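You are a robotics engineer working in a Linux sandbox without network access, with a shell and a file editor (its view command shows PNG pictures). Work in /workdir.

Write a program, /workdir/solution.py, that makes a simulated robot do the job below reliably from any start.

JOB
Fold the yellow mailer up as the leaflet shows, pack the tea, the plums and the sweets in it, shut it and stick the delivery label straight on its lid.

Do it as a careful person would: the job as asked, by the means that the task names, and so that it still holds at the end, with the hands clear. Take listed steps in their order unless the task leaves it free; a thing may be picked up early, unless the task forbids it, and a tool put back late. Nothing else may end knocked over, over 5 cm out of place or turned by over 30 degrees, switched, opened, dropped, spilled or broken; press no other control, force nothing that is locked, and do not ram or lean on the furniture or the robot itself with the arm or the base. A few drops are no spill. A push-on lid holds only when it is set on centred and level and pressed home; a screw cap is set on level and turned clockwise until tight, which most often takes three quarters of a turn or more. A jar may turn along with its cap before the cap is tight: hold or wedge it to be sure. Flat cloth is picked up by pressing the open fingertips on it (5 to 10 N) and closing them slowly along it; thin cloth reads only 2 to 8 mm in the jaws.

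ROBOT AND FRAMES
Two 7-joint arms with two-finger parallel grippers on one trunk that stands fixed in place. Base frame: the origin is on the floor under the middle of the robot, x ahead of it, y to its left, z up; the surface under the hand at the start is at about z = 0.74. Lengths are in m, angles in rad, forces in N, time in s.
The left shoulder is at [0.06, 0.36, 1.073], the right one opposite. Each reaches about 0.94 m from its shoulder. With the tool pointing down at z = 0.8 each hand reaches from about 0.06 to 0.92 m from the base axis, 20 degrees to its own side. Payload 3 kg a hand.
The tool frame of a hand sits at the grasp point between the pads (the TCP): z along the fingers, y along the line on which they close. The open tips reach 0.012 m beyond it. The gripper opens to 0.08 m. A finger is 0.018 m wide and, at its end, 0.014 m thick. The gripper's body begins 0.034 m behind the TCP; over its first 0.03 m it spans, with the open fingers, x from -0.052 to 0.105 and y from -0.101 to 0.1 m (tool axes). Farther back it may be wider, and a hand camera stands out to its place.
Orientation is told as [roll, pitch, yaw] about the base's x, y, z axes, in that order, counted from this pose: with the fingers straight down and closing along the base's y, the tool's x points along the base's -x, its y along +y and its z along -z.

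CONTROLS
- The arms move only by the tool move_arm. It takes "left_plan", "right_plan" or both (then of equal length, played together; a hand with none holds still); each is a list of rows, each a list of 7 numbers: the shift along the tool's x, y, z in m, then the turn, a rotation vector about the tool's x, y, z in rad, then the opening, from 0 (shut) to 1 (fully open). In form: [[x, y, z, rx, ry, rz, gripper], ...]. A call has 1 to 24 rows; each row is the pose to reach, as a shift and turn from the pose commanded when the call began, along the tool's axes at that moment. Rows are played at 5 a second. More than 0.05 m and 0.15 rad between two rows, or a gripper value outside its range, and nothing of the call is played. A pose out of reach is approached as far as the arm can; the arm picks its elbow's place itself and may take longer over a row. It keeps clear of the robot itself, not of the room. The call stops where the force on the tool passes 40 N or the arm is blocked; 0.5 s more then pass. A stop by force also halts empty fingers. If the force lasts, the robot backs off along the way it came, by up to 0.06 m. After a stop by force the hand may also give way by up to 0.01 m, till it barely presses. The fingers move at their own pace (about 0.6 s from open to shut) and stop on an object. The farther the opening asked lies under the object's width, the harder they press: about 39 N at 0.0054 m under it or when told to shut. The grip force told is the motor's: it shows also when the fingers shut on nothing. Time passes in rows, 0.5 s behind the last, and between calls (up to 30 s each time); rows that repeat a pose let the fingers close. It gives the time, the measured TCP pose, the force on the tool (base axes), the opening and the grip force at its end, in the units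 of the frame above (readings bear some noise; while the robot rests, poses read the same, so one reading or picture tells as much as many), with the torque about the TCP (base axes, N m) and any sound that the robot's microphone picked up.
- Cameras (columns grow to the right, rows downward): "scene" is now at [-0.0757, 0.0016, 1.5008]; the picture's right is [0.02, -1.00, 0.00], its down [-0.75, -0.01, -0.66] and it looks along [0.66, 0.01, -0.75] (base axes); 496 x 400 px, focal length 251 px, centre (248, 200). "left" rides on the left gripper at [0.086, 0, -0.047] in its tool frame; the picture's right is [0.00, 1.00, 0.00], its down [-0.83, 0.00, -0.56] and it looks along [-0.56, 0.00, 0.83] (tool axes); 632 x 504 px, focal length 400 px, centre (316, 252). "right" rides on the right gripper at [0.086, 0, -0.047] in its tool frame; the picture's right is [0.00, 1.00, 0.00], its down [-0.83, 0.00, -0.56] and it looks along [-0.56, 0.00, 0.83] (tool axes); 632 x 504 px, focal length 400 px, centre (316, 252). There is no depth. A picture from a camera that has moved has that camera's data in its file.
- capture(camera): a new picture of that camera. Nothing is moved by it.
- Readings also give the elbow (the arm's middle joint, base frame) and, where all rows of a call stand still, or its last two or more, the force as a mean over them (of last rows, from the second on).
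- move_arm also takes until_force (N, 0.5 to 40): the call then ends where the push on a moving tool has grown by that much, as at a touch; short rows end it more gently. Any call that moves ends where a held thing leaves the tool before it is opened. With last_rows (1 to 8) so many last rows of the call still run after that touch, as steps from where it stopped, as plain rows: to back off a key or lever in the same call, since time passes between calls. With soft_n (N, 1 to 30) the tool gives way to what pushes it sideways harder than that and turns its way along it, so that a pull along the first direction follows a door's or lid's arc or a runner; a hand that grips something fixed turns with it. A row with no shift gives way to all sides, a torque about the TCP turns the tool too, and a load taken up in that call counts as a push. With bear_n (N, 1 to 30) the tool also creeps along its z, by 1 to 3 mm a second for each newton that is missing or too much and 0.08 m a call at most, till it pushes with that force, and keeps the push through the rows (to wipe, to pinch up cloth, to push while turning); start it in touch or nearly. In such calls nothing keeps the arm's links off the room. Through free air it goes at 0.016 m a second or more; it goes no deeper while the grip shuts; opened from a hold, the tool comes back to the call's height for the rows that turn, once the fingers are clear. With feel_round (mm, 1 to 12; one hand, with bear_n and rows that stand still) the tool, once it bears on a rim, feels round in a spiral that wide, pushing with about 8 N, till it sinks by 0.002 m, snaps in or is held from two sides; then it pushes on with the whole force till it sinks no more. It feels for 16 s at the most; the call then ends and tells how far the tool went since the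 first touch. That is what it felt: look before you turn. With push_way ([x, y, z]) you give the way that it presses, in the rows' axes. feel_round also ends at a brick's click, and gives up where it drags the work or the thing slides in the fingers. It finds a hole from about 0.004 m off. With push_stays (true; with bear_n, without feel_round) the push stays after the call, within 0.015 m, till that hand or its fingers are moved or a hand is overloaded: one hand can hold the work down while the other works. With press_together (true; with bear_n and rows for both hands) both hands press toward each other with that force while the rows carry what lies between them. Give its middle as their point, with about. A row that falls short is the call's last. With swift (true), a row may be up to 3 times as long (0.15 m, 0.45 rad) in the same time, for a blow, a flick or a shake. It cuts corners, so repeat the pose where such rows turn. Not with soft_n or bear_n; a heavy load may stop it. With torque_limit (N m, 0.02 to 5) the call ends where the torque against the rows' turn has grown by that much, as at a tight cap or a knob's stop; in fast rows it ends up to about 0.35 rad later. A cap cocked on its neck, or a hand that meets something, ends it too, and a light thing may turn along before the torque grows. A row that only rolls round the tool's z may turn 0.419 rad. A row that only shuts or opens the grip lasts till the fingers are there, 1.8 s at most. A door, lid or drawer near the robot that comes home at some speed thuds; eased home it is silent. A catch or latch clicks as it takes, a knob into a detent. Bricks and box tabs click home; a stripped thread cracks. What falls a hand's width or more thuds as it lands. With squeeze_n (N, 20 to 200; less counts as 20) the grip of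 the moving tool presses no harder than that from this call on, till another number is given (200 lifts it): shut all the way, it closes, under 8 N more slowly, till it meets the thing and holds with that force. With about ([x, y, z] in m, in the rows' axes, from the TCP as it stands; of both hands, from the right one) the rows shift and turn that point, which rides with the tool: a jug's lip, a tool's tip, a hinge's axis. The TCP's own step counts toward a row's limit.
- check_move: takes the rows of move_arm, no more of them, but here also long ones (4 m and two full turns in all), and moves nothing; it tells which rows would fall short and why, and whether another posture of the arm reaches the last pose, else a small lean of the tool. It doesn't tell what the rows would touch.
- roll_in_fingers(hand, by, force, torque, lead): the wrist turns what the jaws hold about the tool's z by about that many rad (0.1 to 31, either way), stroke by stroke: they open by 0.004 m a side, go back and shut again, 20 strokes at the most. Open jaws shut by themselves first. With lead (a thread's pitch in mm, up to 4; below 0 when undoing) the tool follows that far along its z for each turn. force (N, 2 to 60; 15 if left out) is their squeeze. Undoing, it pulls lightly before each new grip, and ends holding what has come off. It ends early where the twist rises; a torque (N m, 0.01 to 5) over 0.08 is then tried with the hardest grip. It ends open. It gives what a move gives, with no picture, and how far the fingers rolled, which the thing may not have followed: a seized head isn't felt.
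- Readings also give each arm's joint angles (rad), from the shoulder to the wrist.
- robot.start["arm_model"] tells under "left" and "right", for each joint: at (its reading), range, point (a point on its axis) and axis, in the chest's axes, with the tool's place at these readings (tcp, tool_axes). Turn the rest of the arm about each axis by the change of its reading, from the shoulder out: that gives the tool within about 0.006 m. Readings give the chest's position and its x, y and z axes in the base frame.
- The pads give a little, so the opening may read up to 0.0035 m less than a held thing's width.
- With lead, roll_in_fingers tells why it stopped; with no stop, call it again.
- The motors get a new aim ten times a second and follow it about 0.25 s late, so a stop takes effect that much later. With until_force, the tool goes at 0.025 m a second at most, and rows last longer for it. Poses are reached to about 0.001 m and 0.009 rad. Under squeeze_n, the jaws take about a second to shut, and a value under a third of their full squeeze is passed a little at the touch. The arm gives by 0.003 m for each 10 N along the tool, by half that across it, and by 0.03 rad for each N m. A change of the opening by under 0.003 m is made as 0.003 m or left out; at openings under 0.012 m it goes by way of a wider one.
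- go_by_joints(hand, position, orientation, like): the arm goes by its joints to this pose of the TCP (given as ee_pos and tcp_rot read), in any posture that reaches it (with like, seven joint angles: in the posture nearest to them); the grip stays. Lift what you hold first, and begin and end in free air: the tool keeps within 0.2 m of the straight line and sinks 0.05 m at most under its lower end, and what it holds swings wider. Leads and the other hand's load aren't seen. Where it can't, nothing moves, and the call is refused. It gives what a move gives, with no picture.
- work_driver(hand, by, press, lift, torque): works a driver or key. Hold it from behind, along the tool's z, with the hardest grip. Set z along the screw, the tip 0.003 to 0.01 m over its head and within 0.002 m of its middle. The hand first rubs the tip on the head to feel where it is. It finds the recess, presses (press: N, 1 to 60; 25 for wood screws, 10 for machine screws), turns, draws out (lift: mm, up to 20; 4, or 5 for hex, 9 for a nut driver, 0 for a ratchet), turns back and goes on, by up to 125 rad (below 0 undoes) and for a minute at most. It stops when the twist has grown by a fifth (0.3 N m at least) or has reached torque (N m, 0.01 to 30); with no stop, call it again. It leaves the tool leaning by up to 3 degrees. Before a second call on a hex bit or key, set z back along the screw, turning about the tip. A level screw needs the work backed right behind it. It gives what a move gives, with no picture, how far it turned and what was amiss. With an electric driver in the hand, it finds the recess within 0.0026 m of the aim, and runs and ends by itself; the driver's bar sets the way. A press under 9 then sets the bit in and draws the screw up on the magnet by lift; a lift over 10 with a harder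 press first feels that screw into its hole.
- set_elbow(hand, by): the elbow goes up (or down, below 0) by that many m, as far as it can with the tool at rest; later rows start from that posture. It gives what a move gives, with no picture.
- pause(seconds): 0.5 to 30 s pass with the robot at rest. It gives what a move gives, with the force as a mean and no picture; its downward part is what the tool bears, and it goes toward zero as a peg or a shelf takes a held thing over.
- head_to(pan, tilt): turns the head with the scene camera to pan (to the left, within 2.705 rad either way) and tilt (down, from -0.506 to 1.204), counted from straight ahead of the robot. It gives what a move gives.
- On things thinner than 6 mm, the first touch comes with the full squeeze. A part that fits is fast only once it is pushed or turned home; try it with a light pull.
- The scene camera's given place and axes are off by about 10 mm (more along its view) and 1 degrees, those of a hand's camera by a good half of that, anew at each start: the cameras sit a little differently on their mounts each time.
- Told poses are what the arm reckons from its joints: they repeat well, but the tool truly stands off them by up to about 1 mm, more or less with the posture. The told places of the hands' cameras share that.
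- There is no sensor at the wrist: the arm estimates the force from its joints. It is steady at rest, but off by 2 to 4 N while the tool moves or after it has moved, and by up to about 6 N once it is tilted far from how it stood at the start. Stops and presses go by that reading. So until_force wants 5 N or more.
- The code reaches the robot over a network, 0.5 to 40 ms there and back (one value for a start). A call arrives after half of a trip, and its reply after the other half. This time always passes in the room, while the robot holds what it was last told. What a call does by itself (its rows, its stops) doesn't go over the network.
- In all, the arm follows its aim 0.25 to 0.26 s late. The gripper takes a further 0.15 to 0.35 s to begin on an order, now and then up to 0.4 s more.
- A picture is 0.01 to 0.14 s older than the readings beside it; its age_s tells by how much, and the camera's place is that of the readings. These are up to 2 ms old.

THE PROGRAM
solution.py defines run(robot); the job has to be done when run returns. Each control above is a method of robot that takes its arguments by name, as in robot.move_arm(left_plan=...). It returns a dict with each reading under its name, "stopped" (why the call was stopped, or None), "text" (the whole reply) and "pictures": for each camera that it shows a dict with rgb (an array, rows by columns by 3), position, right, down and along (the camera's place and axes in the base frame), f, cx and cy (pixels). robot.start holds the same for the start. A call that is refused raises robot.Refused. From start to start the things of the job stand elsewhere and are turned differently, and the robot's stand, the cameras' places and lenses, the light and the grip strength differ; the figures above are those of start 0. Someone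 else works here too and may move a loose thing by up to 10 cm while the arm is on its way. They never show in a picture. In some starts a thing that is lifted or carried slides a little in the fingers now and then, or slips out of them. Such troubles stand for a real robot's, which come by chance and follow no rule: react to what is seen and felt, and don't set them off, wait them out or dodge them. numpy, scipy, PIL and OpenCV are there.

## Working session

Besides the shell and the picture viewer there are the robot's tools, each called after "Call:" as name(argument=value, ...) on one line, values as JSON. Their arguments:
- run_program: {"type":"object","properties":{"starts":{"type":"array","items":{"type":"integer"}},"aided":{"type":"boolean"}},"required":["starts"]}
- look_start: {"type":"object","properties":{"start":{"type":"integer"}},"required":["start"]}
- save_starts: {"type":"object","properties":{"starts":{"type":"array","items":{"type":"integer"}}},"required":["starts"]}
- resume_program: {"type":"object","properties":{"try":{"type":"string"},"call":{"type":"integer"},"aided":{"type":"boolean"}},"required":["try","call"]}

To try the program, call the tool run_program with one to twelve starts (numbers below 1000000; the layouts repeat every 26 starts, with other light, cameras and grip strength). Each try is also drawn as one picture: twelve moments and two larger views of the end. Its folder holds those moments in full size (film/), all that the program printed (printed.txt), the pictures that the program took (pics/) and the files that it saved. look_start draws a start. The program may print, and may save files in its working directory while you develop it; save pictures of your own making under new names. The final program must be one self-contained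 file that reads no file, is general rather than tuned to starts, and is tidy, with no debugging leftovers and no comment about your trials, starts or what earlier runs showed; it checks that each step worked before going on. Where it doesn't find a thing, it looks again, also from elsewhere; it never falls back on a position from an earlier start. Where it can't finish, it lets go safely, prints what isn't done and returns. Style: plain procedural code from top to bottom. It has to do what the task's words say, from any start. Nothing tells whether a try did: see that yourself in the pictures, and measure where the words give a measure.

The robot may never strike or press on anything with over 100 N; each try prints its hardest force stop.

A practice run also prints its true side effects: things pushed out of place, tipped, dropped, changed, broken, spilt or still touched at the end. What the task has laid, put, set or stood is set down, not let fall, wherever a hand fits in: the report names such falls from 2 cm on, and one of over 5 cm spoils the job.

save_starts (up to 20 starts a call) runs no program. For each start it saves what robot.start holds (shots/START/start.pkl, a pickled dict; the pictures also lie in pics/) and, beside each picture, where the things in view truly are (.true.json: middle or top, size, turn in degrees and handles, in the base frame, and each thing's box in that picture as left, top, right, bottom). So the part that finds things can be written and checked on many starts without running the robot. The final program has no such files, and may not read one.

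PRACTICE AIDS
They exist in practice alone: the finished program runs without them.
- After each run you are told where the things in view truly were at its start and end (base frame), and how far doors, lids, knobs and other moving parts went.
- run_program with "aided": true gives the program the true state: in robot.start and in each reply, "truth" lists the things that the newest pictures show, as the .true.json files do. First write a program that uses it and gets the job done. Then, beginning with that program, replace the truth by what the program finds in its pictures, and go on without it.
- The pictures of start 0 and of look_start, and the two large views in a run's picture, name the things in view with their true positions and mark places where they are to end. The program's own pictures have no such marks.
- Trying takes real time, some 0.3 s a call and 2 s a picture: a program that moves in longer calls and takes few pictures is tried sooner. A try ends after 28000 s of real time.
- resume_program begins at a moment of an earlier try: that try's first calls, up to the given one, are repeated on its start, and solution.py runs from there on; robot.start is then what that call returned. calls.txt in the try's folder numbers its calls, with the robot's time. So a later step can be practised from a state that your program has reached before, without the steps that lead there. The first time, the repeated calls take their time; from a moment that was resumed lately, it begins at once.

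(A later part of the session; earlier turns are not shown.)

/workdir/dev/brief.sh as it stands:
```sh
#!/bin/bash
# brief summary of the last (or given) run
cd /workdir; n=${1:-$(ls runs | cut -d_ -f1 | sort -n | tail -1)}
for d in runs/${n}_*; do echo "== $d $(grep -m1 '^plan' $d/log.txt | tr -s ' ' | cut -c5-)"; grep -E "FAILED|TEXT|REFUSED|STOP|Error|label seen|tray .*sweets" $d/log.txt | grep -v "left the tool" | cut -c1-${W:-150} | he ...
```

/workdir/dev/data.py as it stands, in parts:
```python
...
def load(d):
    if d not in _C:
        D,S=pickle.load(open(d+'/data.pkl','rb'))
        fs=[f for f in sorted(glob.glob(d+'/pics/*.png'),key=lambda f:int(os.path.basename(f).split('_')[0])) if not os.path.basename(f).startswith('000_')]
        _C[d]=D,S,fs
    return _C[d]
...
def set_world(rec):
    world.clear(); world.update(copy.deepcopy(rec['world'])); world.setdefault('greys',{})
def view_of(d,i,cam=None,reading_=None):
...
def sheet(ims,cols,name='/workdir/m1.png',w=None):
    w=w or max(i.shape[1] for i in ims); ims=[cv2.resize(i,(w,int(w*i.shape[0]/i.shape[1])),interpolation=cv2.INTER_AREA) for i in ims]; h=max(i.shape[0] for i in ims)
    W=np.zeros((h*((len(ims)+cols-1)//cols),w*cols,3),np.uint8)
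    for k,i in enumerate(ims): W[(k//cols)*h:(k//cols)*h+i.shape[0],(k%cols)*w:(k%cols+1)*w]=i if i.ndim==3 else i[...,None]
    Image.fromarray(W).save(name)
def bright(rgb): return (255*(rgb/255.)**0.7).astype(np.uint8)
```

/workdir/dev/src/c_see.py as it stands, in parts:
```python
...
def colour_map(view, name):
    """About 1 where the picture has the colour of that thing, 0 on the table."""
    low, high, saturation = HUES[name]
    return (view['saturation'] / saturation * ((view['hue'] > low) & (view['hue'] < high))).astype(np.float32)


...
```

Call:
run_program(starts=[29,35,42,46,49,39], aided=true)

```text
start 29: the program ran to its end; ended at 238 s after 148 calls; force stops 0; side effects: none; picture: runs/072_start29/film.png
truly, at the start (base frame, m): yellow mailer middle [0.382, 0.125, 0.741], turned -122.0 degrees; tea middle [0.569, 0.54, 0.752], turned 124.0 degrees; yellow mailer inside top [0.385, 0.123, 0.743], turned -122.0 degrees; plums middle [0.309, 0.339, 0.751], turned 44.0 degrees; sweets middle [0.428, 0.414, 0.749], turned 96.0 degrees; delivery label middle [0.412, -0.296, 0.815], turned -99.0 degrees; yellow mailer tuck flap middle [0.6, -0.012, 0.741], turned to -0.0 degrees (shut 90.0, open 0.0); yellow mailer lid middle [0.53, 0.032, 0.741], turned to -0.0 degrees (shut 90.0, open 0.0); leaflet middle [0.838, 0.005, 0.873], turned -109.0 degrees; yellow mailer left lid wing middle [0.589, 0.124, 0.741], turned to 0.0 degrees (shut 90.0, open 0.0); yellow mailer back wall middle [0.457, 0.078, 0.741], turned to -0.0 degrees (shut 90.0, open 0.0); yellow mailer right lid wing middle [0.472, -0.061, 0.741], turned to 0.0 degrees (shut 90.0, open 0.0); yellow mailer left back ear middle [0.52, 0.181, 0.741], turned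 to 0.0 degrees (shut 90.0, open 0.0); yellow mailer right back ear middle [0.391, -0.023, 0.741], turned to 0.0 degrees (shut 90.0, open 0.0); yellow mailer left inner wall middle [0.487, 0.291, 0.741], turned to 0.0 degrees (shut 90.0, open 0.0); yellow mailer left outer wall middle [0.451, 0.234, 0.741], turned to -0.0 degrees (shut 90.0, open 0.0)
truly, at the end (base frame, m): yellow mailer middle [0.382, 0.125, 0.741], turned -122.0 degrees; tea middle [0.569, 0.54, 0.752], turned 124.0 degrees; yellow mailer inside top [0.385, 0.123, 0.743], turned -122.0 degrees; plums middle [0.309, 0.339, 0.751], turned 44.0 degrees; sweets middle [0.428, 0.414, 0.749], turned 96.0 degrees; delivery label middle [0.412, -0.296, 0.815], turned -99.0 degrees; yellow mailer right inner wall middle [0.278, -0.041, 0.741], turned to 0.0 degrees (shut 90.0, open 0.0); yellow mailer right wall top middle [0.295, -0.013, 0.741], turned to 0.0 degrees (shut 90.0, open 0.0); yellow mailer left inner wall middle [0.487, 0.291, 0.741], turned to 0.0 degrees (shut 90.0, open 0.0); yellow mailer right back ear middle [0.391, -0.023, 0.741], turned to 0.0 degrees (shut 90.0, open 0.0); yellow mailer right outer wall middle [0.313, 0.016, 0.741], turned to -0.0 degrees (shut 90.0, open 0.0); yellow mailer left wall top middle [0.469, 0.263, 0.741], turned to 0.0 degrees (shut 90.0, open 0.0); yellow mailer right lid wing middle [0.472, -0.061, 0.741], turned to 0.0 degrees (shut 90.0, open 0.0); yellow mailer left outer wall middle [0.451, 0.234, 0.741], turned to -0.0 degrees (shut 90.0, open 0.0); yellow mailer right front ear middle [0.245, 0.069, 0.741], turned to -0.0 degrees (shut 90.0, open 0.0); yellow mailer left front ear middle [0.373, 0.273, 0.741], turned to -0.0 degrees (shut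 90.0, open 0.0)
truly, parts that move: yellow mailer tuck flap turns from 90 (shut) to 0 (open) degrees: -0 at the start, -0 to -0 on the way, -0 at the end; yellow mailer lid turns from 90 (shut) to 0 (open) degrees: -0 at the start, -0 to -0 on the way, -0 at the end; yellow mailer left lid wing turns from 90 (shut) to 0 (open) degrees: 0 at the start, 0 to 0 on the way, 0 at the end; yellow mailer back wall turns from 90 (shut) to 0 (open) degrees: -0 at the start, -0 to -0 on the way, -0 at the end; yellow mailer right lid wing turns from 90 (shut) to 0 (open) degrees: 0 at the start, 0 to 0 on the way, 0 at the end; yellow mailer left back ear turns from 90 (shut) to 0 (open) degrees: 0 at the start, 0 to 0 on the way, 0 at the end; yellow mailer right back ear turns from 90 (shut) to 0 (open) degrees: 0 at the start, 0 to 0 on the way, 0 at the end; yellow mailer left inner wall turns from 90 (shut) to 0 (open) degrees: 0 at the start, 0 to 0 on the way, 0 at the end
Once more, as the left hand fell short.
Once more, as the left hand fell short.
Once more, as the left hand fell short.
Once more, as the left hand fell short.
Once more, as the left hand fell short.
Once more, as the left hand fell short.
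Once more, as the left hand fell short.
Once more, as the left hand fell short.
Once more, as the left hand fell short.
Once more, as the left hand fell short.
Once more, as the left hand fell short.
Once more, as the left hand fell short.
Once more, as the left hand fell short.
Once more, as the left hand fell short.
Once more, as the left hand fell short.
Not done: creasing the back wall and all that follows it, as the left hand fell short.

start 35: the program ran to its end; ended at 998 s after 578 calls; force stops 1, the hardest at 40 N; side effects: none; picture: runs/072_start35/film.png
truly, at the start (base frame, m): yellow mailer middle [0.377, 0.014, 0.741], turned -92.0 degrees; tea middle [0.65, 0.205, 0.752], turned 146.0 degrees; yellow mailer inside top [0.381, 0.014, 0.743], turned -92.0 degrees; plums middle [0.494, 0.244, 0.751], turned 18.0 degrees; sweets middle [0.529, 0.383, 0.749], turned -38.0 degrees; delivery label middle [0.579, -0.372, 0.815], turned -106.0 degrees; yellow mailer left inner wall middle [0.384, 0.21, 0.741], turned to 0.0 degrees (shut 90.0, open 0.0); yellow mailer left wall top middle [0.383, 0.177, 0.741], turned to 0.0 degrees (shut 90.0, open 0.0); yellow mailer left back ear middle [0.468, 0.131, 0.741], turned to 0.0 degrees (shut 90.0, open 0.0); yellow mailer left lid wing middle [0.556, 0.117, 0.741], turned to 0.0 degrees (shut 90.0, open 0.0); yellow mailer left outer wall middle [0.382, 0.143, 0.741], turned to -0.0 degrees (shut 90.0, open 0.0); leaflet middle [0.888, 0.02, 0.873], turned -70.0 degrees; yellow mailer right lid wing middle [0.548, -0.102, 0.741], turned to 0.0 degrees (shut 90.0, open 0.0); yellow mailer tuck flap middle [0.634, 0.005, 0.741], turned to -0.0 degrees (shut 90.0, open 0.0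); yellow mailer lid middle [0.551, 0.008, 0.741], turned to -0.0 degrees (shut 90.0, open 0.0); yellow mailer left front ear middle [0.295, 0.138, 0.741], turned to -0.0 degrees (shut 90.0, open 0.0)
truly, at the end (base frame, m): delivery label middle [0.516, 0.06, 0.802], turned -97.0 degrees; yellow mailer left wall top middle [0.526, 0.176, 0.803], turned to 89.2 degrees (shut 90.0, open 0.0); yellow mailer right wall top middle [0.504, -0.013, 0.802], turned to 92.7 degrees (shut 90.0, open 0.0); yellow mailer left outer wall middle [0.527, 0.179, 0.772], turned to 89.5 degrees (shut 90.0, open 0.0); yellow mailer right outer wall middle [0.503, -0.017, 0.772], turned to 89.6 degrees (shut 90.0, open 0.0); yellow mailer left lid wing middle [0.526, 0.166, 0.778], turned to 92.5 degrees (shut 90.0, open 0.0); yellow mailer left inner wall middle [0.526, 0.172, 0.773], turned to 90.1 degrees (shut 90.0, open 0.0); yellow mailer right lid wing middle [0.506, -0.004, 0.778], turned to 93.3 degrees (shut 90.0, open 0.0); yellow mailer right inner wall middle [0.504, -0.01, 0.772], turned to 86.7 degrees (shut 90.0, open 0.0); yellow mailer lid middle [0.516, 0.081, 0.8], turned to 91.5 degrees (shut 90.0, open 0.0); yellow mailer front wall middle [0.458, 0.088, 0.772], turned to 89.4 degrees (shut 90.0, open 0.0); yellow mailer tuck flap middle [0.461, 0.088, 0.771], turned to 88.1 degrees (shut 90.0, open 0.0); yellow mailer back wall middle [0.572, 0.074, 0.772], turned to 90.9 degrees (shut 90.0, open 0.0); label feeder middle [0.621, -0.384, 0.777], turned -106.0 degrees
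truly, parts that move: yellow mailer left inner wall turns from 90 (shut) to 0 (open) degrees: 0 at the start, 0 to 140.7 on the way, 90.1 at the end; yellow mailer left wall top turns from 90 (shut) to 0 (open) degrees: 0 at the start, -0.3 to 90.7 on the way, 89.2 at the end; yellow mailer left back ear turns from 90 (shut) to 0 (open) degrees: 0 at the start, 0 to 162.3 on the way, 90 at the end; yellow mailer left lid wing turns from 90 (shut) to 0 (open) degrees: 0 at the start, 0 to 166.2 on the way, 92.5 at the end; yellow mailer left outer wall turns from 90 (shut) to 0 (open) degrees: -0 at the start, -0 to 90.5 on the way, 89.5 at the end; yellow mailer right lid wing turns from 90 (shut) to 0 (open) degrees: 0 at the start, 0 to 164.9 on the way, 93.3 at the end; yellow mailer tuck flap turns from 90 (shut) to 0 (open) degrees: -0 at the start, -0 to 115.8 on the way, 88.1 at the end; yellow mailer lid turns from 90 (shut) to 0 (open) degrees: -0 at the start, -6.7 to 91.5 on the way, 91.5 at the end
Once more, as the carton slipped out of the fingers.
Once more, as stopped in row 9 (right hand): the force on the tool passed its limit at 40 N (the readings are from after the stop); the commanded pose is now the measured one.
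Once more, as the label stayed on its feeder.
The mailer is folded, packed, shut and labelled.

start 42: the program ran to its end; ended at 883 s after 501 calls; force stops 0; side effects: none; picture: runs/072_start42/film.png
truly, at the start (base frame, m): yellow mailer middle [0.401, 0.136, 0.741], turned -110.0 degrees; tea middle [0.562, 0.379, 0.752], turned -129.0 degrees; yellow mailer inside top [0.405, 0.134, 0.743], turned -110.0 degrees; plums middle [0.488, 0.54, 0.751], turned -101.0 degrees; sweets middle [0.373, 0.371, 0.749], turned -26.0 degrees; delivery label middle [0.537, -0.215, 0.815], turned -123.0 degrees; yellow mailer left inner wall middle [0.467, 0.32, 0.741], turned to 0.0 degrees (shut 90.0, open 0.0); yellow mailer left wall top middle [0.456, 0.289, 0.741], turned to 0.0 degrees (shut 90.0, open 0.0); yellow mailer left front ear middle [0.36, 0.278, 0.741], turned to -0.0 degrees (shut 90.0, open 0.0); yellow mailer left outer wall middle [0.444, 0.257, 0.741], turned to -0.0 degrees (shut 90.0, open 0.0); yellow mailer right lid wing middle [0.53, -0.026, 0.741], turned to 0.0 degrees (shut 90.0, open 0.0); yellow mailer tuck flap middle [0.644, 0.049, 0.741], turned to -0.0 degrees (shut 90.0, open 0.0); yellow mailer left back ear middle [0.523, 0.22, 0.741], turned to 0.0 degrees (shut 90.0, open 0.0); yellow mailer lid middle [0.566, 0.077, 0.741], turned to -0.0 degrees (shut 90.0, open 0.0); yellow mailer right back ear middle [0.443, -0.007, 0.741], turned to 0.0 degrees (shut 90.0, open 0.0); yellow mailer back wall middle [0.484, 0.106, 0.741], turned to -0.0 degrees (shut 90.0, open 0.0)
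truly, at the end (base frame, m): yellow mailer middle [0.526, 0.22, 0.741], turned -103.0 degrees; tea middle [0.719, 0.49, 0.752], turned -129.0 degrees; yellow mailer inside top [0.53, 0.219, 0.743], turned -103.0 degrees; plums middle [0.488, 0.54, 0.751], turned -101.0 degrees; sweets middle [0.37, 0.536, 0.749], turned -26.0 degrees; delivery label middle [0.537, -0.215, 0.815], turned -123.0 degrees; yellow mailer right lid wing middle [0.561, 0.1, 0.859], turned to 1.2 degrees (shut 90.0, open 0.0); yellow mailer left lid wing middle [0.61, 0.313, 0.859], turned to 0.1 degrees (shut 90.0, open 0.0); yellow mailer left inner wall middle [0.559, 0.362, 0.787], turned to 73.6 degrees (shut 90.0, open 0.0); yellow mailer right wall top middle [0.505, 0.127, 0.803], turned to 79.3 degrees (shut 90.0, open 0.0); yellow mailer left wall top middle [0.562, 0.376, 0.759], turned to 34.8 degrees (shut 90.0, open 0.0); yellow mailer left front ear middle [0.516, 0.324, 0.771], turned to 81.8 degrees (shut 90.0, open 0.0); yellow mailer tuck flap middle [0.588, 0.206, 0.941], turned to -0.0 degrees (shut 90.0, open 0.0); yellow mailer right front ear middle [0.473, 0.135, 0.771], turned to 89.5 degrees (shut 90.0, open 0.0); yellow mailer right outer wall middle [0.504, 0.124, 0.772], turned to 89.6 degrees (shut 90.0, open 0.0); yellow mailer right inner wall middle [0.506, 0.131, 0.774], turned to 99.9 degrees (shut 90.0, open 0.0)
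truly, parts that move: yellow mailer left inner wall turns from 90 (shut) to 0 (open) degrees: 0 at the start, 0 to 124.7 on the way, 73.6 at the end; yellow mailer left wall top turns from 90 (shut) to 0 (open) degrees: 0 at the start, -0.3 to 69 on the way, 34.8 at the end; yellow mailer left front ear turns from 90 (shut) to 0 (open) degrees: -0 at the start, -0 to 161.3 on the way, 81.8 at the end; yellow mailer left outer wall turns from 90 (shut) to 0 (open) degrees: -0 at the start, -1 to 55.4 on the way, 13.9 at the end; yellow mailer right lid wing turns from 90 (shut) to 0 (open) degrees: 0 at the start, 0 to 5.1 on the way, 1.2 at the end; yellow mailer tuck flap turns from 90 (shut) to 0 (open) degrees: -0 at the start, -0 to -0 on the way, -0 at the end; yellow mailer left back ear turns from 90 (shut) to 0 (open) degrees: 0 at the start, -0.4 to 163 on the way, 82.6 at the end; yellow mailer lid turns from 90 (shut) to 0 (open) degrees: -0 at the start, -0.9 to 8.2 on the way, 0.1 at the end
Once more, as the tabs did not click home.
Once more, as the tabs did not click home.
Once more, as the tabs did not click home.
Not done: folding the side walls and all that follows it, as the tabs did not click home.

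start 46: the program ran to its end; ended at 1097 s after 632 calls; force stops 1, the hardest at 40 N; side effects: none; picture: runs/072_start46/film.png
truly, at the start (base frame, m): yellow mailer middle [0.565, -0.143, 0.741], turned 90.0 degrees; tea middle [0.772, 0.109, 0.752], turned -4.0 degrees; yellow mailer inside top [0.561, -0.143, 0.743], turned 90.0 degrees; plums middle [0.557, 0.331, 0.751], turned 87.0 degrees; sweets middle [0.522, 0.212, 0.749], turned -122.0 degrees; delivery label middle [0.531, -0.468, 0.815], turned -75.0 degrees; yellow mailer left back ear middle [0.478, -0.263, 0.741], turned to 0.0 degrees (shut 90.0, open 0.0); yellow mailer right inner wall middle [0.566, 0.053, 0.741], turned to 0.0 degrees (shut 90.0, open 0.0); yellow mailer left outer wall middle [0.565, -0.272, 0.741], turned to -0.0 degrees (shut 90.0, open 0.0); yellow mailer left wall top middle [0.565, -0.306, 0.741], turned to 0.0 degrees (shut 90.0, open 0.0); yellow mailer left lid wing middle [0.39, -0.252, 0.741], turned to 0.0 degrees (shut 90.0, open 0.0); yellow mailer left inner wall middle [0.565, -0.339, 0.741], turned to 0.0 degrees (shut 90.0, open 0.0); yellow mailer right wall top middle [0.566, 0.02, 0.741], turned to 0.0 degrees (shut 90.0, open 0.0); yellow mailer back wall middle [0.477, -0.142, 0.741], turned to -0.0 degrees (shut 90.0, open 0.0); label feeder middle [0.573, -0.457, 0.777], turned -75.0 degrees; yellow mailer right outer wall middle [0.566, -0.014, 0.741], turned to -0.0 degrees (shut 90.0, open 0.0)
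truly, at the end (base frame, m): delivery label middle [0.516, -0.003, 0.802], turned -97.0 degrees; yellow mailer right wall top middle [0.512, -0.077, 0.803], turned to 89.6 degrees (shut 90.0, open 0.0); yellow mailer left wall top middle [0.534, 0.112, 0.802], turned to 91.2 degrees (shut 90.0, open 0.0); yellow mailer right outer wall middle [0.511, -0.08, 0.772], turned to 89.5 degrees (shut 90.0, open 0.0); yellow mailer left outer wall middle [0.534, 0.115, 0.772], turned to 89.6 degrees (shut 90.0, open 0.0); yellow mailer left lid wing middle [0.534, 0.103, 0.778], turned to 92.3 degrees (shut 90.0, open 0.0); yellow mailer right lid wing middle [0.514, -0.068, 0.778], turned to 93.0 degrees (shut 90.0, open 0.0); yellow mailer right inner wall middle [0.512, -0.073, 0.773], turned to 89.7 degrees (shut 90.0, open 0.0); yellow mailer left inner wall middle [0.533, 0.108, 0.772], turned to 88.1 degrees (shut 90.0, open 0.0); yellow mailer lid middle [0.523, 0.017, 0.8], turned to 91.5 degrees (shut 90.0, open 0.0); yellow mailer front wall middle [0.465, 0.024, 0.772], turned to 89.4 degrees (shut 90.0, open 0.0); yellow mailer tuck flap middle [0.468, 0.024, 0.771], turned to 88.1 degrees (shut 90.0, open 0.0); yellow mailer back wall middle [0.579, 0.011, 0.772], turned to 90.9 degrees (shut 90.0, open 0.0); label feeder middle [0.572, -0.457, 0.777], turned -75.0 degrees
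truly, parts that move: yellow mailer left back ear turns from 90 (shut) to 0 (open) degrees: 0 at the start, 0 to 160.9 on the way, 89.7 at the end; yellow mailer right inner wall turns from 90 (shut) to 0 (open) degrees: 0 at the start, 0 to 140 on the way, 89.7 at the end; yellow mailer left outer wall turns from 90 (shut) to 0 (open) degrees: -0 at the start, -0 to 90.4 on the way, 89.6 at the end; yellow mailer left wall top turns from 90 (shut) to 0 (open) degrees: 0 at the start, -0.3 to 92.6 on the way, 91.2 at the end; yellow mailer left lid wing turns from 90 (shut) to 0 (open) degrees: 0 at the start, 0 to 164.4 on the way, 92.3 at the end; yellow mailer left inner wall turns from 90 (shut) to 0 (open) degrees: 0 at the start, 0 to 138.6 on the way, 88.1 at the end; yellow mailer right wall top turns from 90 (shut) to 0 (open) degrees: 0 at the start, -0.3 to 90.9 on the way, 89.6 at the end; yellow mailer back wall turns from 90 (shut) to 0 (open) degrees: -0 at the start, -0 to 92.4 on the way, 90.9 at the end
Once more, as the carton slipped out of the fingers.
Once more, as stopped in row 2 (left hand): the force on the tool passed its limit at 40 N (the readings are from after the stop); the commanded pose is now the measured one.
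Once more, as the carton slipped out of the fingers.
The mailer is folded, packed, shut and labelled.

start 49: the program ran to its end; ended at 356 s after 194 calls; force stops 0; side effects: none; picture: runs/072_start49/film.png
truly, at the start (base frame, m): yellow mailer middle [0.539, 0.122, 0.741], turned -74.0 degrees; tea middle [0.6, 0.364, 0.752], turned 102.0 degrees; yellow mailer inside top [0.542, 0.123, 0.743], turned -74.0 degrees; plums middle [0.543, 0.462, 0.751], turned 142.0 degrees; sweets middle [0.754, 0.51, 0.749], turned -38.0 degrees; delivery label middle [0.69, -0.155, 0.815], turned -58.0 degrees; yellow mailer right outer wall middle [0.574, -0.002, 0.741], turned to -0.0 degrees (shut 90.0, open 0.0); yellow mailer right wall top middle [0.584, -0.034, 0.741], turned to 0.0 degrees (shut 90.0, open 0.0); yellow mailer right inner wall middle [0.593, -0.066, 0.741], turned to 0.0 degrees (shut 90.0, open 0.0); yellow mailer right back ear middle [0.655, 0.03, 0.741], turned to 0.0 degrees (shut 90.0, open 0.0); yellow mailer right front ear middle [0.488, -0.017, 0.741], turned to -0.0 degrees (shut 90.0, open 0.0); yellow mailer left inner wall middle [0.485, 0.311, 0.741], turned to 0.0 degrees (shut 90.0, open 0.0); label feeder middle [0.727, -0.132, 0.777], turned -58.0 degrees; yellow mailer left wall top middle [0.494, 0.279, 0.741], turned to 0.0 degrees (shut 90.0, open 0.0); yellow mailer back wall middle [0.623, 0.146, 0.741], turned to -0.0 degrees (shut 90.0, open 0.0); yellow mailer front wall middle [0.454, 0.098, 0.741], turned to 0.0 degrees (shut 90.0, open 0.0)
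truly, at the end (base frame, m): yellow mailer middle [0.458, 0.221, 0.763], turned -79.0 degrees; tea middle [0.628, 0.56, 0.752], turned 102.0 degrees; yellow mailer inside top [0.462, 0.222, 0.763], turned -79.0 degrees; plums middle [0.51, 0.56, 0.751], turned 142.0 degrees; sweets middle [0.754, 0.51, 0.749], turned -38.0 degrees; delivery label middle [0.69, -0.155, 0.815], turned -58.0 degrees; yellow mailer left front ear middle [0.385, 0.329, 0.813], turned to 0.0 degrees (shut 90.0, open 0.0); yellow mailer right front ear middle [0.432, 0.093, 0.813], turned to 0.0 degrees (shut 90.0, open 0.0); yellow mailer left inner wall middle [0.419, 0.413, 0.763], turned to 0.2 degrees (shut 90.0, open 0.0); yellow mailer right inner wall middle [0.497, 0.029, 0.763], turned to -0.0 degrees (shut 90.0, open 0.0); yellow mailer left wall top middle [0.426, 0.381, 0.763], turned to -0.3 degrees (shut 90.0, open 0.0); yellow mailer right wall top middle [0.49, 0.062, 0.763], turned to 0.0 degrees (shut 90.0, open 0.0); yellow mailer left outer wall middle [0.433, 0.348, 0.763], turned to -0.0 degrees (shut 90.0, open 0.0); yellow mailer right outer wall middle [0.484, 0.095, 0.763], turned to 0.1 degrees (shut 90.0, open 0.0); yellow mailer front wall middle [0.409, 0.211, 0.814], turned to 74.4 degrees (shut 90.0, open 0.0); yellow mailer left back ear middle [0.515, 0.356, 0.742], turned to 0.1 degrees (shut 90.0, open 0.0)
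truly, parts that move: yellow mailer right outer wall turns from 90 (shut) to 0 (open) degrees: -0 at the start, -0 to 1 on the way, 0.1 at the end; yellow mailer right wall top turns from 90 (shut) to 0 (open) degrees: 0 at the start, 0 to 0 on the way, 0 at the end; yellow mailer right inner wall turns from 90 (shut) to 0 (open) degrees: 0 at the start, 0 to 0 on the way, -0 at the end; yellow mailer right back ear turns from 90 (shut) to 0 (open) degrees: 0 at the start, 0 to 0 on the way, -0 at the end; yellow mailer right front ear turns from 90 (shut) to 0 (open) degrees: -0 at the start, -0 to -0 on the way, 0 at the end; yellow mailer left inner wall turns from 90 (shut) to 0 (open) degrees: 0 at the start, 0 to 0.4 on the way, 0.2 at the end; yellow mailer left wall top turns from 90 (shut) to 0 (open) degrees: 0 at the start, -0.3 to 0.2 on the way, -0.3 at the end; yellow mailer back wall turns from 90 (shut) to 0 (open) degrees: -0 at the start, -0 to 50.9 on the way, 21 at the end
Once more, as the right hand fell short.
Once more, as the back wall did not stay up.
Once more, as the right hand fell short.
Not done: raising the back wall and all that follows it, as the back wall did not stay up.

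start 39: the program ran to its end; ended at 896 s after 495 calls; force stops 0; side effects: none; picture: runs/072_start39/film.png
truly, at the start (base frame, m): yellow mailer middle [0.51, 0.083, 0.741], turned -41.0 degrees; tea middle [0.64, 0.419, 0.752], turned 91.0 degrees; yellow mailer inside top [0.512, 0.086, 0.743], turned -41.0 degrees; plums middle [0.429, 0.463, 0.751], turned -69.0 degrees; sweets middle [0.723, 0.489, 0.749], turned -166.0 degrees; delivery label middle [0.455, -0.315, 0.815], turned -72.0 degrees; yellow mailer front wall middle [0.452, 0.017, 0.741], turned to 0.0 degrees (shut 90.0, open 0.0); yellow mailer right front ear middle [0.543, -0.062, 0.741], turned to -0.0 degrees (shut 90.0, open 0.0); yellow mailer left lid wing middle [0.544, 0.287, 0.741], turned to 0.0 degrees (shut 90.0, open 0.0); yellow mailer left front ear middle [0.362, 0.097, 0.741], turned to -0.0 degrees (shut 90.0, open 0.0); yellow mailer left back ear middle [0.477, 0.228, 0.741], turned to 0.0 degrees (shut 90.0, open 0.0); yellow mailer left inner wall middle [0.363, 0.213, 0.741], turned to 0.0 degrees (shut 90.0, open 0.0); yellow mailer left wall top middle [0.388, 0.191, 0.741], turned to 0.0 degrees (shut 90.0, open 0.0); yellow mailer right outer wall middle [0.607, -0.002, 0.741], turned to -0.0 degrees (shut 90.0, open 0.0); yellow mailer left outer wall middle [0.413, 0.168, 0.741], turned to -0.0 degrees (shut 90.0, open 0.0); label feeder middle [0.496, -0.302, 0.777], turned -72.0 degrees
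truly, at the end (base frame, m): delivery label middle [0.559, 0.09, 0.802], turned -71.0 degrees; yellow mailer left wall top middle [0.524, 0.199, 0.803], turned to 88.5 degrees (shut 90.0, open 0.0); yellow mailer right wall top middle [0.586, 0.019, 0.803], turned to 79.7 degrees (shut 90.0, open 0.0); yellow mailer left outer wall middle [0.522, 0.202, 0.772], turned to 89.5 degrees (shut 90.0, open 0.0); yellow mailer left lid wing middle [0.528, 0.189, 0.778], turned to 96.1 degrees (shut 90.0, open 0.0); yellow mailer right outer wall middle [0.587, 0.016, 0.772], turned to 89.6 degrees (shut 90.0, open 0.0); yellow mailer left inner wall middle [0.525, 0.195, 0.773], turned to 90.8 degrees (shut 90.0, open 0.0); yellow mailer right inner wall middle [0.584, 0.023, 0.774], turned to 99.5 degrees (shut 90.0, open 0.0); yellow mailer right lid wing middle [0.583, 0.028, 0.778], turned to 94.0 degrees (shut 90.0, open 0.0); label feeder middle [0.496, -0.302, 0.777], turned -72.0 degrees; yellow mailer lid middle [0.555, 0.109, 0.8], turned to 91.5 degrees (shut 90.0, open 0.0); yellow mailer front wall middle [0.5, 0.09, 0.772], turned to 89.4 degrees (shut 90.0, open 0.0); yellow mailer tuck flap middle [0.503, 0.091, 0.771], turned to 88.1 degrees (shut 90.0, open 0.0); yellow mailer back wall middle [0.608, 0.128, 0.772], turned to 90.9 degrees (shut 90.0, open 0.0)
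truly, parts that move: yellow mailer front wall turns from 90 (shut) to 0 (open) degrees: 0 at the start, 0 to 126.8 on the way, 89.4 at the end; yellow mailer right front ear turns from 90 (shut) to 0 (open) degrees: -0 at the start, -0 to 162.9 on the way, 89.5 at the end; yellow mailer left lid wing turns from 90 (shut) to 0 (open) degrees: 0 at the start, 0 to 172 on the way, 96.1 at the end; yellow mailer left front ear turns from 90 (shut) to 0 (open) degrees: -0 at the start, -0 to 161.8 on the way, 89.5 at the end; yellow mailer left back ear turns from 90 (shut) to 0 (open) degrees: 0 at the start, -0.4 to 161.1 on the way, 90 at the end; yellow mailer left inner wall turns from 90 (shut) to 0 (open) degrees: 0 at the start, 0 to 140.7 on the way, 90.8 at the end; yellow mailer left wall top turns from 90 (shut) to 0 (open) degrees: 0 at the start, -0.3 to 89.8 on the way, 88.5 at the end; yellow mailer right outer wall turns from 90 (shut) to 0 (open) degrees: -0 at the start, -0 to 90.6 on the way, 89.6 at the end
Once more, as the label stayed on its feeder.
The mailer is folded, packed, shut and labelled.
```

```bash
cd /workdir; N=7 dev/brief.sh
```

```text
== runs/072_start29  5.3 1 [ 0.339 0.06 -90. ] [ 0.435 0.12 -108. ] [ 0.555 0.16 -102. ]
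   TEXT 20 left hand out of reach, approached as far as the arm can: row 11 (row 11: joint 2, 4 at its end (1 is at the shoulder); short by 0.024 m an
   FAILED set_aside ('plums', array([0.3549, 0.525 ])) the left hand fell short
   TEXT 28 left hand out of reach, approached as far as the arm can: row 10 (row 10: the arm would meet the robot's body; short by 0.009 m and 0.0 rad
   FAILED set_aside ('plums', array([0.3549, 0.525 ])) the left hand fell short
   TEXT 36 left hand out of reach, approached as far as the arm can: row 11 (row 11: joint 2, 4 at its end (1 is at the shoulder); short by 0.024 m an
   FAILED set_aside ('plums', array([0.3549, 0.525 ])) the left hand fell short
   TEXT 44 left hand out of reach, approached as far as the arm can: row 10 (row 10: the arm would meet the robot's body; short by 0.009 m and 0.0 rad
t22 c19 DONE choosing where to work
== runs/072_start35  5.47 -1 [ 0.39 -0.03 -90. ] [ 0.42 -0.04 -84. ] [ 0.525 0.08 -96. ]
   FAILED set_aside ('plums', array([0.4009, 0.335 ])) the carton slipped out of the fingers
   TEXT 101 left hand out of reach, approached as far as the arm can: row 6 (row 6: the arm would meet the robot's body; short by 0.007 m and 0.0 rad)
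   STOP 117 stopped in row 9 (right hand): the force on the tool passed its limit at 40 N (the readings are from after the
   FAILED raise_front_wall () stopped in row 9 (right hand): the force on the tool passed its limit at 40 N (the readings are from after the stop); th
    tray tea[-50, 5, 15] plums[50, 5, 14] sweets[2, 7, 12]
   FAILED stick_label () the label stayed on its feeder
   label seen [21.2  2.7] [61.5 80.5] 0.0
t998 c578 DONE sticking the label on
== runs/072_start39  2.92 1 [ 0.386 0.09 -90. ] [ 0.495 0.12 -96. ] [ 0.555 0.1 -72. ]
   TEXT 194 left hand out of reach, approached as far as the arm can: row 4 (row 4: the arm would meet the robot's body; short by 0.016 m and 0.0 rad)
    tray tea[-49, 2, 15] plums[51, 4, 14] sweets[2, 2, 12]
   FAILED stick_label () the label stayed on its feeder
   label seen [18.8 -2. ] [81.  61.5] 90.0
   label seen [19.2 -2. ] [81.  61.5] 90.0
t896 c495 DONE sticking the label on
== runs/072_start42  7.63 1 [ 0.388 0.12 -90. ] [ 0.435 0.16 -90. ] [ 0.525 0.22 -102. ]
   FAILED fold_side_wall (-1,) the tabs did not click home
   FAILED fold_side_wall (-1,) the tabs did not click home
   FAILED fold_side_wall (-1,) the tabs did not click home
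   FAILED fold_side_wall (-1,) the tabs did not click home
t493 c269 DONE folding the side walls
== runs/072_start46  6.57 -1 [ 0.488 -0.12 -90. ] [ 0.519 0.02 -96. ] [ 0.519 0.02 -96. ]
   FAILED set_aside ('sweets', array([0.4391, 0.33  ])) the carton slipped out of the fingers
   STOP 315 stopped in row 2 (left hand): the force on the tool passed its limit at 40 N (the readings are from after the 
   FAILED fold_side_wall (1,) stopped in row 2 (left hand): the force on the tool passed its limit at 40 N (the readings are from after the stop); the
   FAILED pack_carton ('tea',) the carton slipped out of the fingers
    tray tea[-57, 3, 15] plums[51, 5, 14] sweets[2, 3, 12]
   label seen [21.  -6.2] [80.5 61. ] 90.0
   label seen [21.  -5.8] [61.  80.5] 0.0
t1096 c632 DONE sticking the label on
== runs/072_start49  5.86 1 [ 0.438 0.12 -90. ] [ 0.454 0.22 -78. ] [ 0.529 0.14 -114. ]
   TEXT 126 right hand out of reach, approached as far as the arm can: row 6 (row 6: the arm is stretched; short by 0.011 m and 0.0 rad)
   FAILED raise_back_wall () the right hand fell short
   TEXT 142 right hand out of reach, approached as far as the arm can: row 7 (row 7: the arm is stretched; short by 0.01 m and 0.0 rad)
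   FAILED raise_back_wall () the back wall did not stay up
   TEXT 164 right hand out of reach, approached as far as the arm can: row 7 (row 7: the arm is stretched; short by 0.01 m and 0.0 rad)
   FAILED raise_back_wall () the right hand fell short
   TEXT 181 right hand out of reach, approached as far as the arm can: row 7 (row 7: the arm is stretched; short by 0.007 m and 0.0 rad)
t222 c124 DONE raising the front wall
```

```bash
cd /workdir && echo "--42"; grep -A48 "DONE folding the side walls" runs/072_start42/log.txt | cut -c1-130 | sed 's/ L\[/ [/' | grep -v STOP | head -34; echo "--39 ok"; grep -A24 "DONE folding the side walls" runs/072_start39/log.txt | grep -v STOP | cut -c1-130 | head -24
```

```text
--42
t493 c269 DONE folding the side walls
t499 c272 pinched front: M[-0,-1,-0]t0 | r[0,0,2]w3.0 
t501 c273 tipped: M[2,-1,-0]t5 | r[-1,-1,1]w3.0 
t508 c276 under: M[1,-1,-0]t0 Linn=3 Ltop=4 Lout=7 | l[0,-1,-1]w79.9 r[1,0,3]w3.0 
t511 c277 flap 44: M[1,-1,-0]t0 Linn=14 Ltop=18 Lout=26 | l[-1,-3,-1]w64.3 r[2,-2,4]w3.0 
t513 c278 flap up: M[1,0,-0]t0 Ltop=47 Lfe=81 Lout=30 | l[-2,-2,-1]w16.7 r[3,0,4]w3.0 
t517 c280 down: M[3,-0,-0]t0 Linn=8 Lout=8 | l[-8,-1,2]w4.3 r[5,-1,5]w3.0 
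t520 c281 bent: M[2,-1,-0]t0 Linn=83 Ltop=22 Lout=-0 Lbe=83 | l[5,-4,9]w2.7 r[1,0,3]w3.0 
t527 c283 up: M[2,-1,-0]t0 Linn=39 Ltop=31 Lfe=86 Lout=55 | l[-4,-4,2]w3.8 r[3,-1,4]w3.0 
t533 c287 flap rest: M[1,-1,-0]t0 Linn=43 Ltop=26 Lfe=82 Lout=26 | l[0,0,0]w30.0 r[1,0,4]w3.0 
t538 c291 LOOK2 fit0.96 at 0.526 0.220 -103 err[1.2,-1.2,0.4] Rtop=80+10 Rinn=100-11 Lout=26+2 Ltop=26-26 Linn=43+29 || 
t542 c292 corner: M[-1,-1,-0]t0 | l[-1,-2,-1]w59.9 r[1,-1,5]w3.0 
t546 c293 outer up: M[-1,-1,-0]t0 Linn=55 Ltop=32 Lout=34 | l[-1,-1,0]w60.2 r[0,-1,4]w3.0 
t548 c294 beside: M[0,-1,-0]t0 Linn=81 Ltop=69 Lfe=104 Lout=24 Lbe=104 | l[-5,0,2]w60.5 r[4,-2,5]w3.0 
t549 c295 level: M[0,-1,-0]t0 | l[-4,-2,1]w45.9 r[3,-1,4]w3.0 
t551 c296 t0: M[-1,-1,-0]t0 Ltop=62 Lfe=94 Lbe=94 | l[0,-1,0]w40.0 r[0,-1,3]w3.0 
t553 c297 z30: M[-1,-1,-0]t0 Linn=97 Lfe=90 Lout=16 Lbe=90 | l[0,-2,2]w25.1 r[0,0,4]w3.0 
t560 c302 pinch 0.0956: M[-1,-1,-0]t0 Linn=113 Ltop=57 Lbe=88 | l[-1,-1,1]w3.0 r[0,-1,4]w3.0 
t563 c304 out: M[-1,-1,-0]t0 Linn=115 Ltop=55 Lfe=85 Lout=10 Lbe=86 | l[1,0,0]w19.7 r[-1,-1,3]w3.0 
t568 c307 pinch 0.0958: M[-1,-1,-0]t0 Linn=113 Ltop=57 Lfe=89 Lout=13 Lbe=87 | l[0,0,1]w3.0 r[0,-1,4]w3.0 
t571 c309 out: M[-1,-1,-0]t0 Linn=116 Ltop=54 Lfe=85 Lout=9 Lbe=85 | l[1,-2,0]w19.7 r[-1,-1,3]w3.0 
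t577 c312 pinch 0.0960: M[-1,-1,-0]t0 Linn=114 Ltop=56 Lfe=89 Lout=12 Lbe=87 | l[1,-1,1]w3.0 r[0,-1,4]w3.0 
t579 c314 out: M[-1,-1,-0]t0 Linn=116 Ltop=54 Lfe=85 Lout=8 Lbe=85 | l[2,0,-1]w19.7 r[0,0,4]w3.0 
t585 c317 pinch 0.0962: M[-1,-1,-0]t0 Linn=114 Lfe=89 Lout=12 Lbe=87 | l[0,-2,1]w3.0 r[0,-1,4]w3.0 
t587 c319 out: M[-1,-1,-0]t0 Linn=116 Lfe=84 Lout=8 Lbe=84 | l[1,-2,0]w20.0 r[0,-1,3]w3.0 
t593 c322 pinch 0.0963: M[-1,-1,-0]t0 Linn=114 Lfe=89 Lout=12 Lbe=86 | l[0,-2,0]w3.0 r[0,-1,4]w3.0 
t596 c324 out: M[-1,-1,-0]t0 Linn=117 Lfe=84 Lout=8 Lbe=84 | l[1,0,2]w19.7 r[0,-1,4]w3.0 
t601 c327 pinch 0.0963: M[-1,-1,-0]t0 Linn=114 Ltop=56 Lfe=89 Lout=12 Lbe=87 | l[2,-1,1]w3.0 r[0,-1,3]w3.0 
t603 c329 out: M[-1,-1,-0]t0 Linn=116 Ltop=53 Lfe=84 Lout=7 Lbe=84 | l[-1,-1,1]w19.7 r[-1,0,3]w3.0 
t608 c331 rolled: M[-1,-1,-0]t0 Linn=72 Ltop=57 Lfe=82 Lout=2 | l[0,-1,-3]w24.0 r[0,-1,4]w3.0 
   FAILED fold_side_wall (-1,) the tabs did not click home
t608 c332 at failure: M[-1,-1,-0]t0 | l[0,-1,-3]w24.0 r[0,-1,4]w3.0 
t620 c342 LOOK3 fit0.91 at 0.526 0.220 -103 err[0.7,0.1,-0.2] front=88+8 back=88+0 Rtop=79+10 Rinn=100-11 Lout=16+3 Ltop=35-35 Lin
t626 c345 pinched front: M[0,-1,0]t0 | r[-2,0,2]w3.0 
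--39 ok
t462 c250 DONE folding the side walls
t468 c253 pinched front: M[-0,-1,-0]t2 | r[1,-2,1]w2.7 
t469 c254 tipped: M[0,-0,-0]t5 | r[0,-2,1]w2.7 
t476 c257 under: M[-0,-1,-0]t1 Linn=4 Ltop=4 Lout=8 | l[0,-3,-1]w79.6 r[1,-3,3]w2.7 
t479 c258 flap 44: M[-1,0,-0]t1 front=89 Linn=12 Ltop=13 Lout=31 | l[-2,-2,-1]w63.9 r[0,-2,3]w2.7 
t481 c259 flap up: M[0,-0,-0]t1 Lfe=86 Linn=6 Ltop=7 Lout=56 | l[-1,-2,-1]w15.6 r[0,-1,4]w2.7 
t485 c261 down: M[-1,-1,-0]t0 Lfe=82 Linn=11 Ltop=10 Lout=29 | l[-1,-6,3]w2.7 r[-1,-1,3]w2.9 
t488 c262 bent: M[-1,-1,-0]t0 Linn=83 Ltop=12 Lout=13 | l[-2,0,1]w2.7 r[-2,-3,5]w2.7 
t495 c264 up: M[-0,-1,-0]t0 Lfe=88 Lbe=88 Linn=37 Ltop=1 Lout=76 | l[-2,2,-1]w2.7 r[1,-2,4]w2.7 
t502 c268 flap rest: M[-1,-1,-0]t0 Lfe=84 Lbe=83 Linn=47 Lout=39 | l[0,-1,-1]w29.8 r[0,-2,4]w2.7 
t506 c272 LOOK2 fit0.90 at 0.555 0.103 -72 err[1.2,-1.9,0.4] Rtop=80+9 Rinn=99-10 Lout=39-2 Linn=47+3 || 
t510 c273 corner: M[-1,-1,-0]t0 | l[-1,-3,1]w60.0 r[0,-1,5]w2.7 
t514 c274 outer up: M[-1,-1,-0]t0 Lfe=88 Lbe=88 Linn=60 Lout=75 | l[-1,-4,1]w60.0 r[0,-1,4]w2.7 
t516 c275 beside: M[-1,-1,-0]t0 Linn=80 Lout=80 | l[-2,-4,1]w60.0 r[0,-1,5]w2.7 
t518 c276 level: M[-1,-1,-0]t0 Lfe=90 Lbe=90 Lout=90 | l[-2,-2,2]w45.2 r[0,-1,4]w2.7 
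t520 c277 t0: M[-1,-1,-0]t0 Linn=110 | l[-2,0,0]w40.5 r[-1,0,3]w2.7 
t522 c279 z30: M[0,-0,-0]t0 Linn=140 | l[2,-2,4]w24.7 r[-2,0,0]w2.7 
t532 c286 pinch 0.0948: M[-0,-1,-0]t0 Linn=113 | l[-3,-1,-1]w9.2 r[2,-1,0]w2.7 
t536 c288 out: M[-2,-1,-0]t0 Linn=116 | l[3,-1,3]w20.2 r[-4,0,0]w2.7 
t541 c290 rolled: M[-1,-1,-0]t0 Linn=91 | l[-1,0,-1]w24.1 r[-1,-1,0]w2.7 click, click
t552 c299 LOOK3 fit0.94 at 0.559 0.103 -72 err[0.3,0.1,-0.1] Rtop=80+9 Rinn=99-10 Lout=90+0 || Ltop=88
t552 c299 DONE folding the side walls
    tea at [-276.  174.   12.] tilt 0 err [0.7 1.1] -0.2
    tea at [-276.  174.   12.] tilt 0 err [1.1 1.3] -0.2
```

```bash
cd /workdir && echo "--35"; grep -B4 -A2 "STOP 117" runs/072_start35/log.txt | cut -c1-170;  grep -A16 "DONE shutting" runs/072_start35/log.txt | cut -c1-150 | grep -E "feeder|lifted|pinched|peeled|FAILED"; echo "--46"; grep -B3 -A3 "STOP 315" runs/072_start46/log.txt | cut -c1-170; grep -h -E "feeder \[|in hand|share" runs/072_start{35,39,46}/log.txt | tr -s ' ' | tr '\n' ';'
```

```text
--35
   TEXT 101 left hand out of reach, approached as far as the arm can: row 6 (row 6: the arm would meet the robot's body; short by 0.007 m and 0.0 rad)
t164 c108 LOOK3 fit0.86 at 0.391 -0.035 -90 err[1.8,-0.4,-0.1] back=19+0 rock=19+0 || back=19 front=1
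t164 c108 DONE creasing the back wall
t175 c114 LOOK2 fit0.77 at 0.391 -0.035 -90 err[0.5,-0.6,-0.0]  || Rout=1
   STOP 117 stopped in row 9 (right hand): the force on the tool passed its limit at 40 N (the readings are from after the
   FAILED raise_front_wall () stopped in row 9 (right hand): the force on the tool passed its limit at 40 N (the readings are from after the stop); the commanded pose is 
t182 c118 at failure: M[-2,2,-1]t2 front=5 | l[-1,0,-1]w79.0 r[0,-2,4]w59.9 
t909 c518 label lifted: M[0,-1,0]t0 | r[-1,-1,-1]w29.8 label[449. 103.  75.] y-10 t0 [0.815, 0.816] 
t911 c519 label pinched: M[0,-1,0]t0 | r[-1,-1,-1]w0.0 label[449. 103.  75.] y-10 t0 [0.815, 0.816] 
t916 c521 label peeled: M[0,-1,0]t0 | r[0,-1,-2]w0.0 label[449. 103.  75.] y-10 t0 [0.815, 0.816] 
   feeder [1.5  1.56 1.57]
   FAILED stick_label () the label stayed on its feeder
t935 c537 label lifted: M[1,-1,-0]t0 | r[-2,0,-3]w29.6 label[452. 111.  80.] y-10 t8 [0.815, 0.825] 
t937 c538 label pinched: M[1,-1,-0]t0 | r[-1,2,7]w0.4 label[449. 102.  99.] y-10 t70 [0.815, 0.862] 
t942 c540 label peeled: M[1,-1,-0]t0 | r[0,0,-2]w0.4 label[447.  92. 189.] y-10 t75 [0.891, 0.968] 
   feeder [0.49 0.5  0.51]
--46
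t526 c300 B hover: M[-0,1,0]t0 | l[-2,0,2]w79.9 
t534 c306 B bite: M[-0,1,0]t0 back=85 lid=-0 front=88 | l[-5,0,22]w39.3 
t540 c309 B hover: M[0,3,-1]t0 back=73 front=74 | l[-3,-2,-1]w79.9 
   STOP 315 stopped in row 2 (left hand): the force on the tool passed its limit at 40 N (the readings are from after the 
   FAILED fold_side_wall (1,) stopped in row 2 (left hand): the force on the tool passed its limit at 40 N (the readings are from after the stop); the commanded pose is n
t548 c316 at failure: M[1,3,-1]t0 Lbe=79 back=92 Lfe=78 front=92 | l[-2,-1,4]w40.6 
t555 c322 LOOK3 fit0.95 at 0.520 0.019 -97 err[-0.9,-0.5,0.7] front=74+2 back=73+0 Rout=34-0 Rinn=45+5 || back=73 Rout=34 front=74
 in hand [12.3 -3. ] False; share tea 0.144; in hand [0 0] True; share plums 0.104; in hand [-3.3 -5.2] False; share sweets 0.192; feeder [1.5 1.56 1.57]; feeder [0.49 0.5 0.51]; in hand [ 9.5 -4.4] False; share tea 0.141; in hand [11. -2.7] False; share plums 0.12; in hand [-1. -0.7] False; share sweets 0.182; feeder [1.51 1.55 1.58]; feeder [0.5 0.51 0.52]; share tea 0.0; in hand [-11.5 -2.2] False; share tea 0.13; in hand [0 0] True; share plums 0.111; in hand [ 0.7 -0.2] False; share sweets 0.168; feeder [0.5 0.51 0.53];
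```

```bash
cd /workdir
grep -h -B3 "slipped" runs/072_start{35,46}/log.txt | cut -c1-140; grep -h "label err" runs/072_*/log.txt | tr -s ' ' | tr '\n' ';'; cat > /tmp/u3.py <<'E'
exec(open('/workdir/dev/data.py').read())
ims=[]
for d in ('/workdir/runs/072_start35','/workdir/runs/072_start46'):
  D,S,fs=load(d)
  for i,sh in enumerate(S):
    if sh['camera']=='left' and 0.03<sh['reading']['left_opening']<0.05:
        r=[r for r in D if r['call']<=sh['call']][-1]; set_world(r); v=view_of(d,i)
        im=bright(v['rgb']).copy(); m=np.dstack([colour_map(v,k)>0.55 for k in ('sweets','tea','plums')]).astype(np.uint8)*255; m[v['hidden']]=90; ims.append((im,m))
sheet([a for a,b in ims]+[b for a,b in ims],len(ims),w=250)
E
python3 /tmp/u3.py
```

```text
    plums at [-234.  108.   11.] tilt 0 err [-0.1 -0.6] 0.2
t54 c40 gripped plums: M[-0,-1,-0]t0 | l[0,-1,0]w38.8 
   STOP 41 stopped in row 5 (left hand): the held thing left the tool; the commanded pose is now the measured one
   FAILED set_aside ('plums', array([0.4009, 0.335 ])) the carton slipped out of the fingers
--
    sweets at [355.  43.   9.] tilt 0 err [ 0.  -1.8] -0.6
t78 c54 gripped sweets: M[1,-0,0]t0 | l[0,-1,1]w39.3 
   STOP 56 stopped in row 5 (left hand): the held thing left the tool; the commanded pose is now the measured one
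   FAILED set_aside ('sweets', array([0.4391, 0.33  ])) the carton slipped out of the fingers
--
    tea at [-277.  220.   12.] tilt 0 err [-0.8 -1.1] -0.5
t752 c434 gripped tea: M[-1,-0,-0]t0 | l[1,0,3]w42.6 
   STOP 436 stopped in row 13 (left hand): the held thing left the tool; the commanded pose is now the measured one
   FAILED pack_carton ('tea',) the carton slipped out of the fingers
 label err [ 1.5 -0.6] 0.4; label err [1.8 0.1] -0.1; label err [-0.2 0.2] 0.0; label err [ 8.4 -3.4] 0.5; label err [0.4 0.1] -0.2; label err [-0.1 0.3] 0.0;
```

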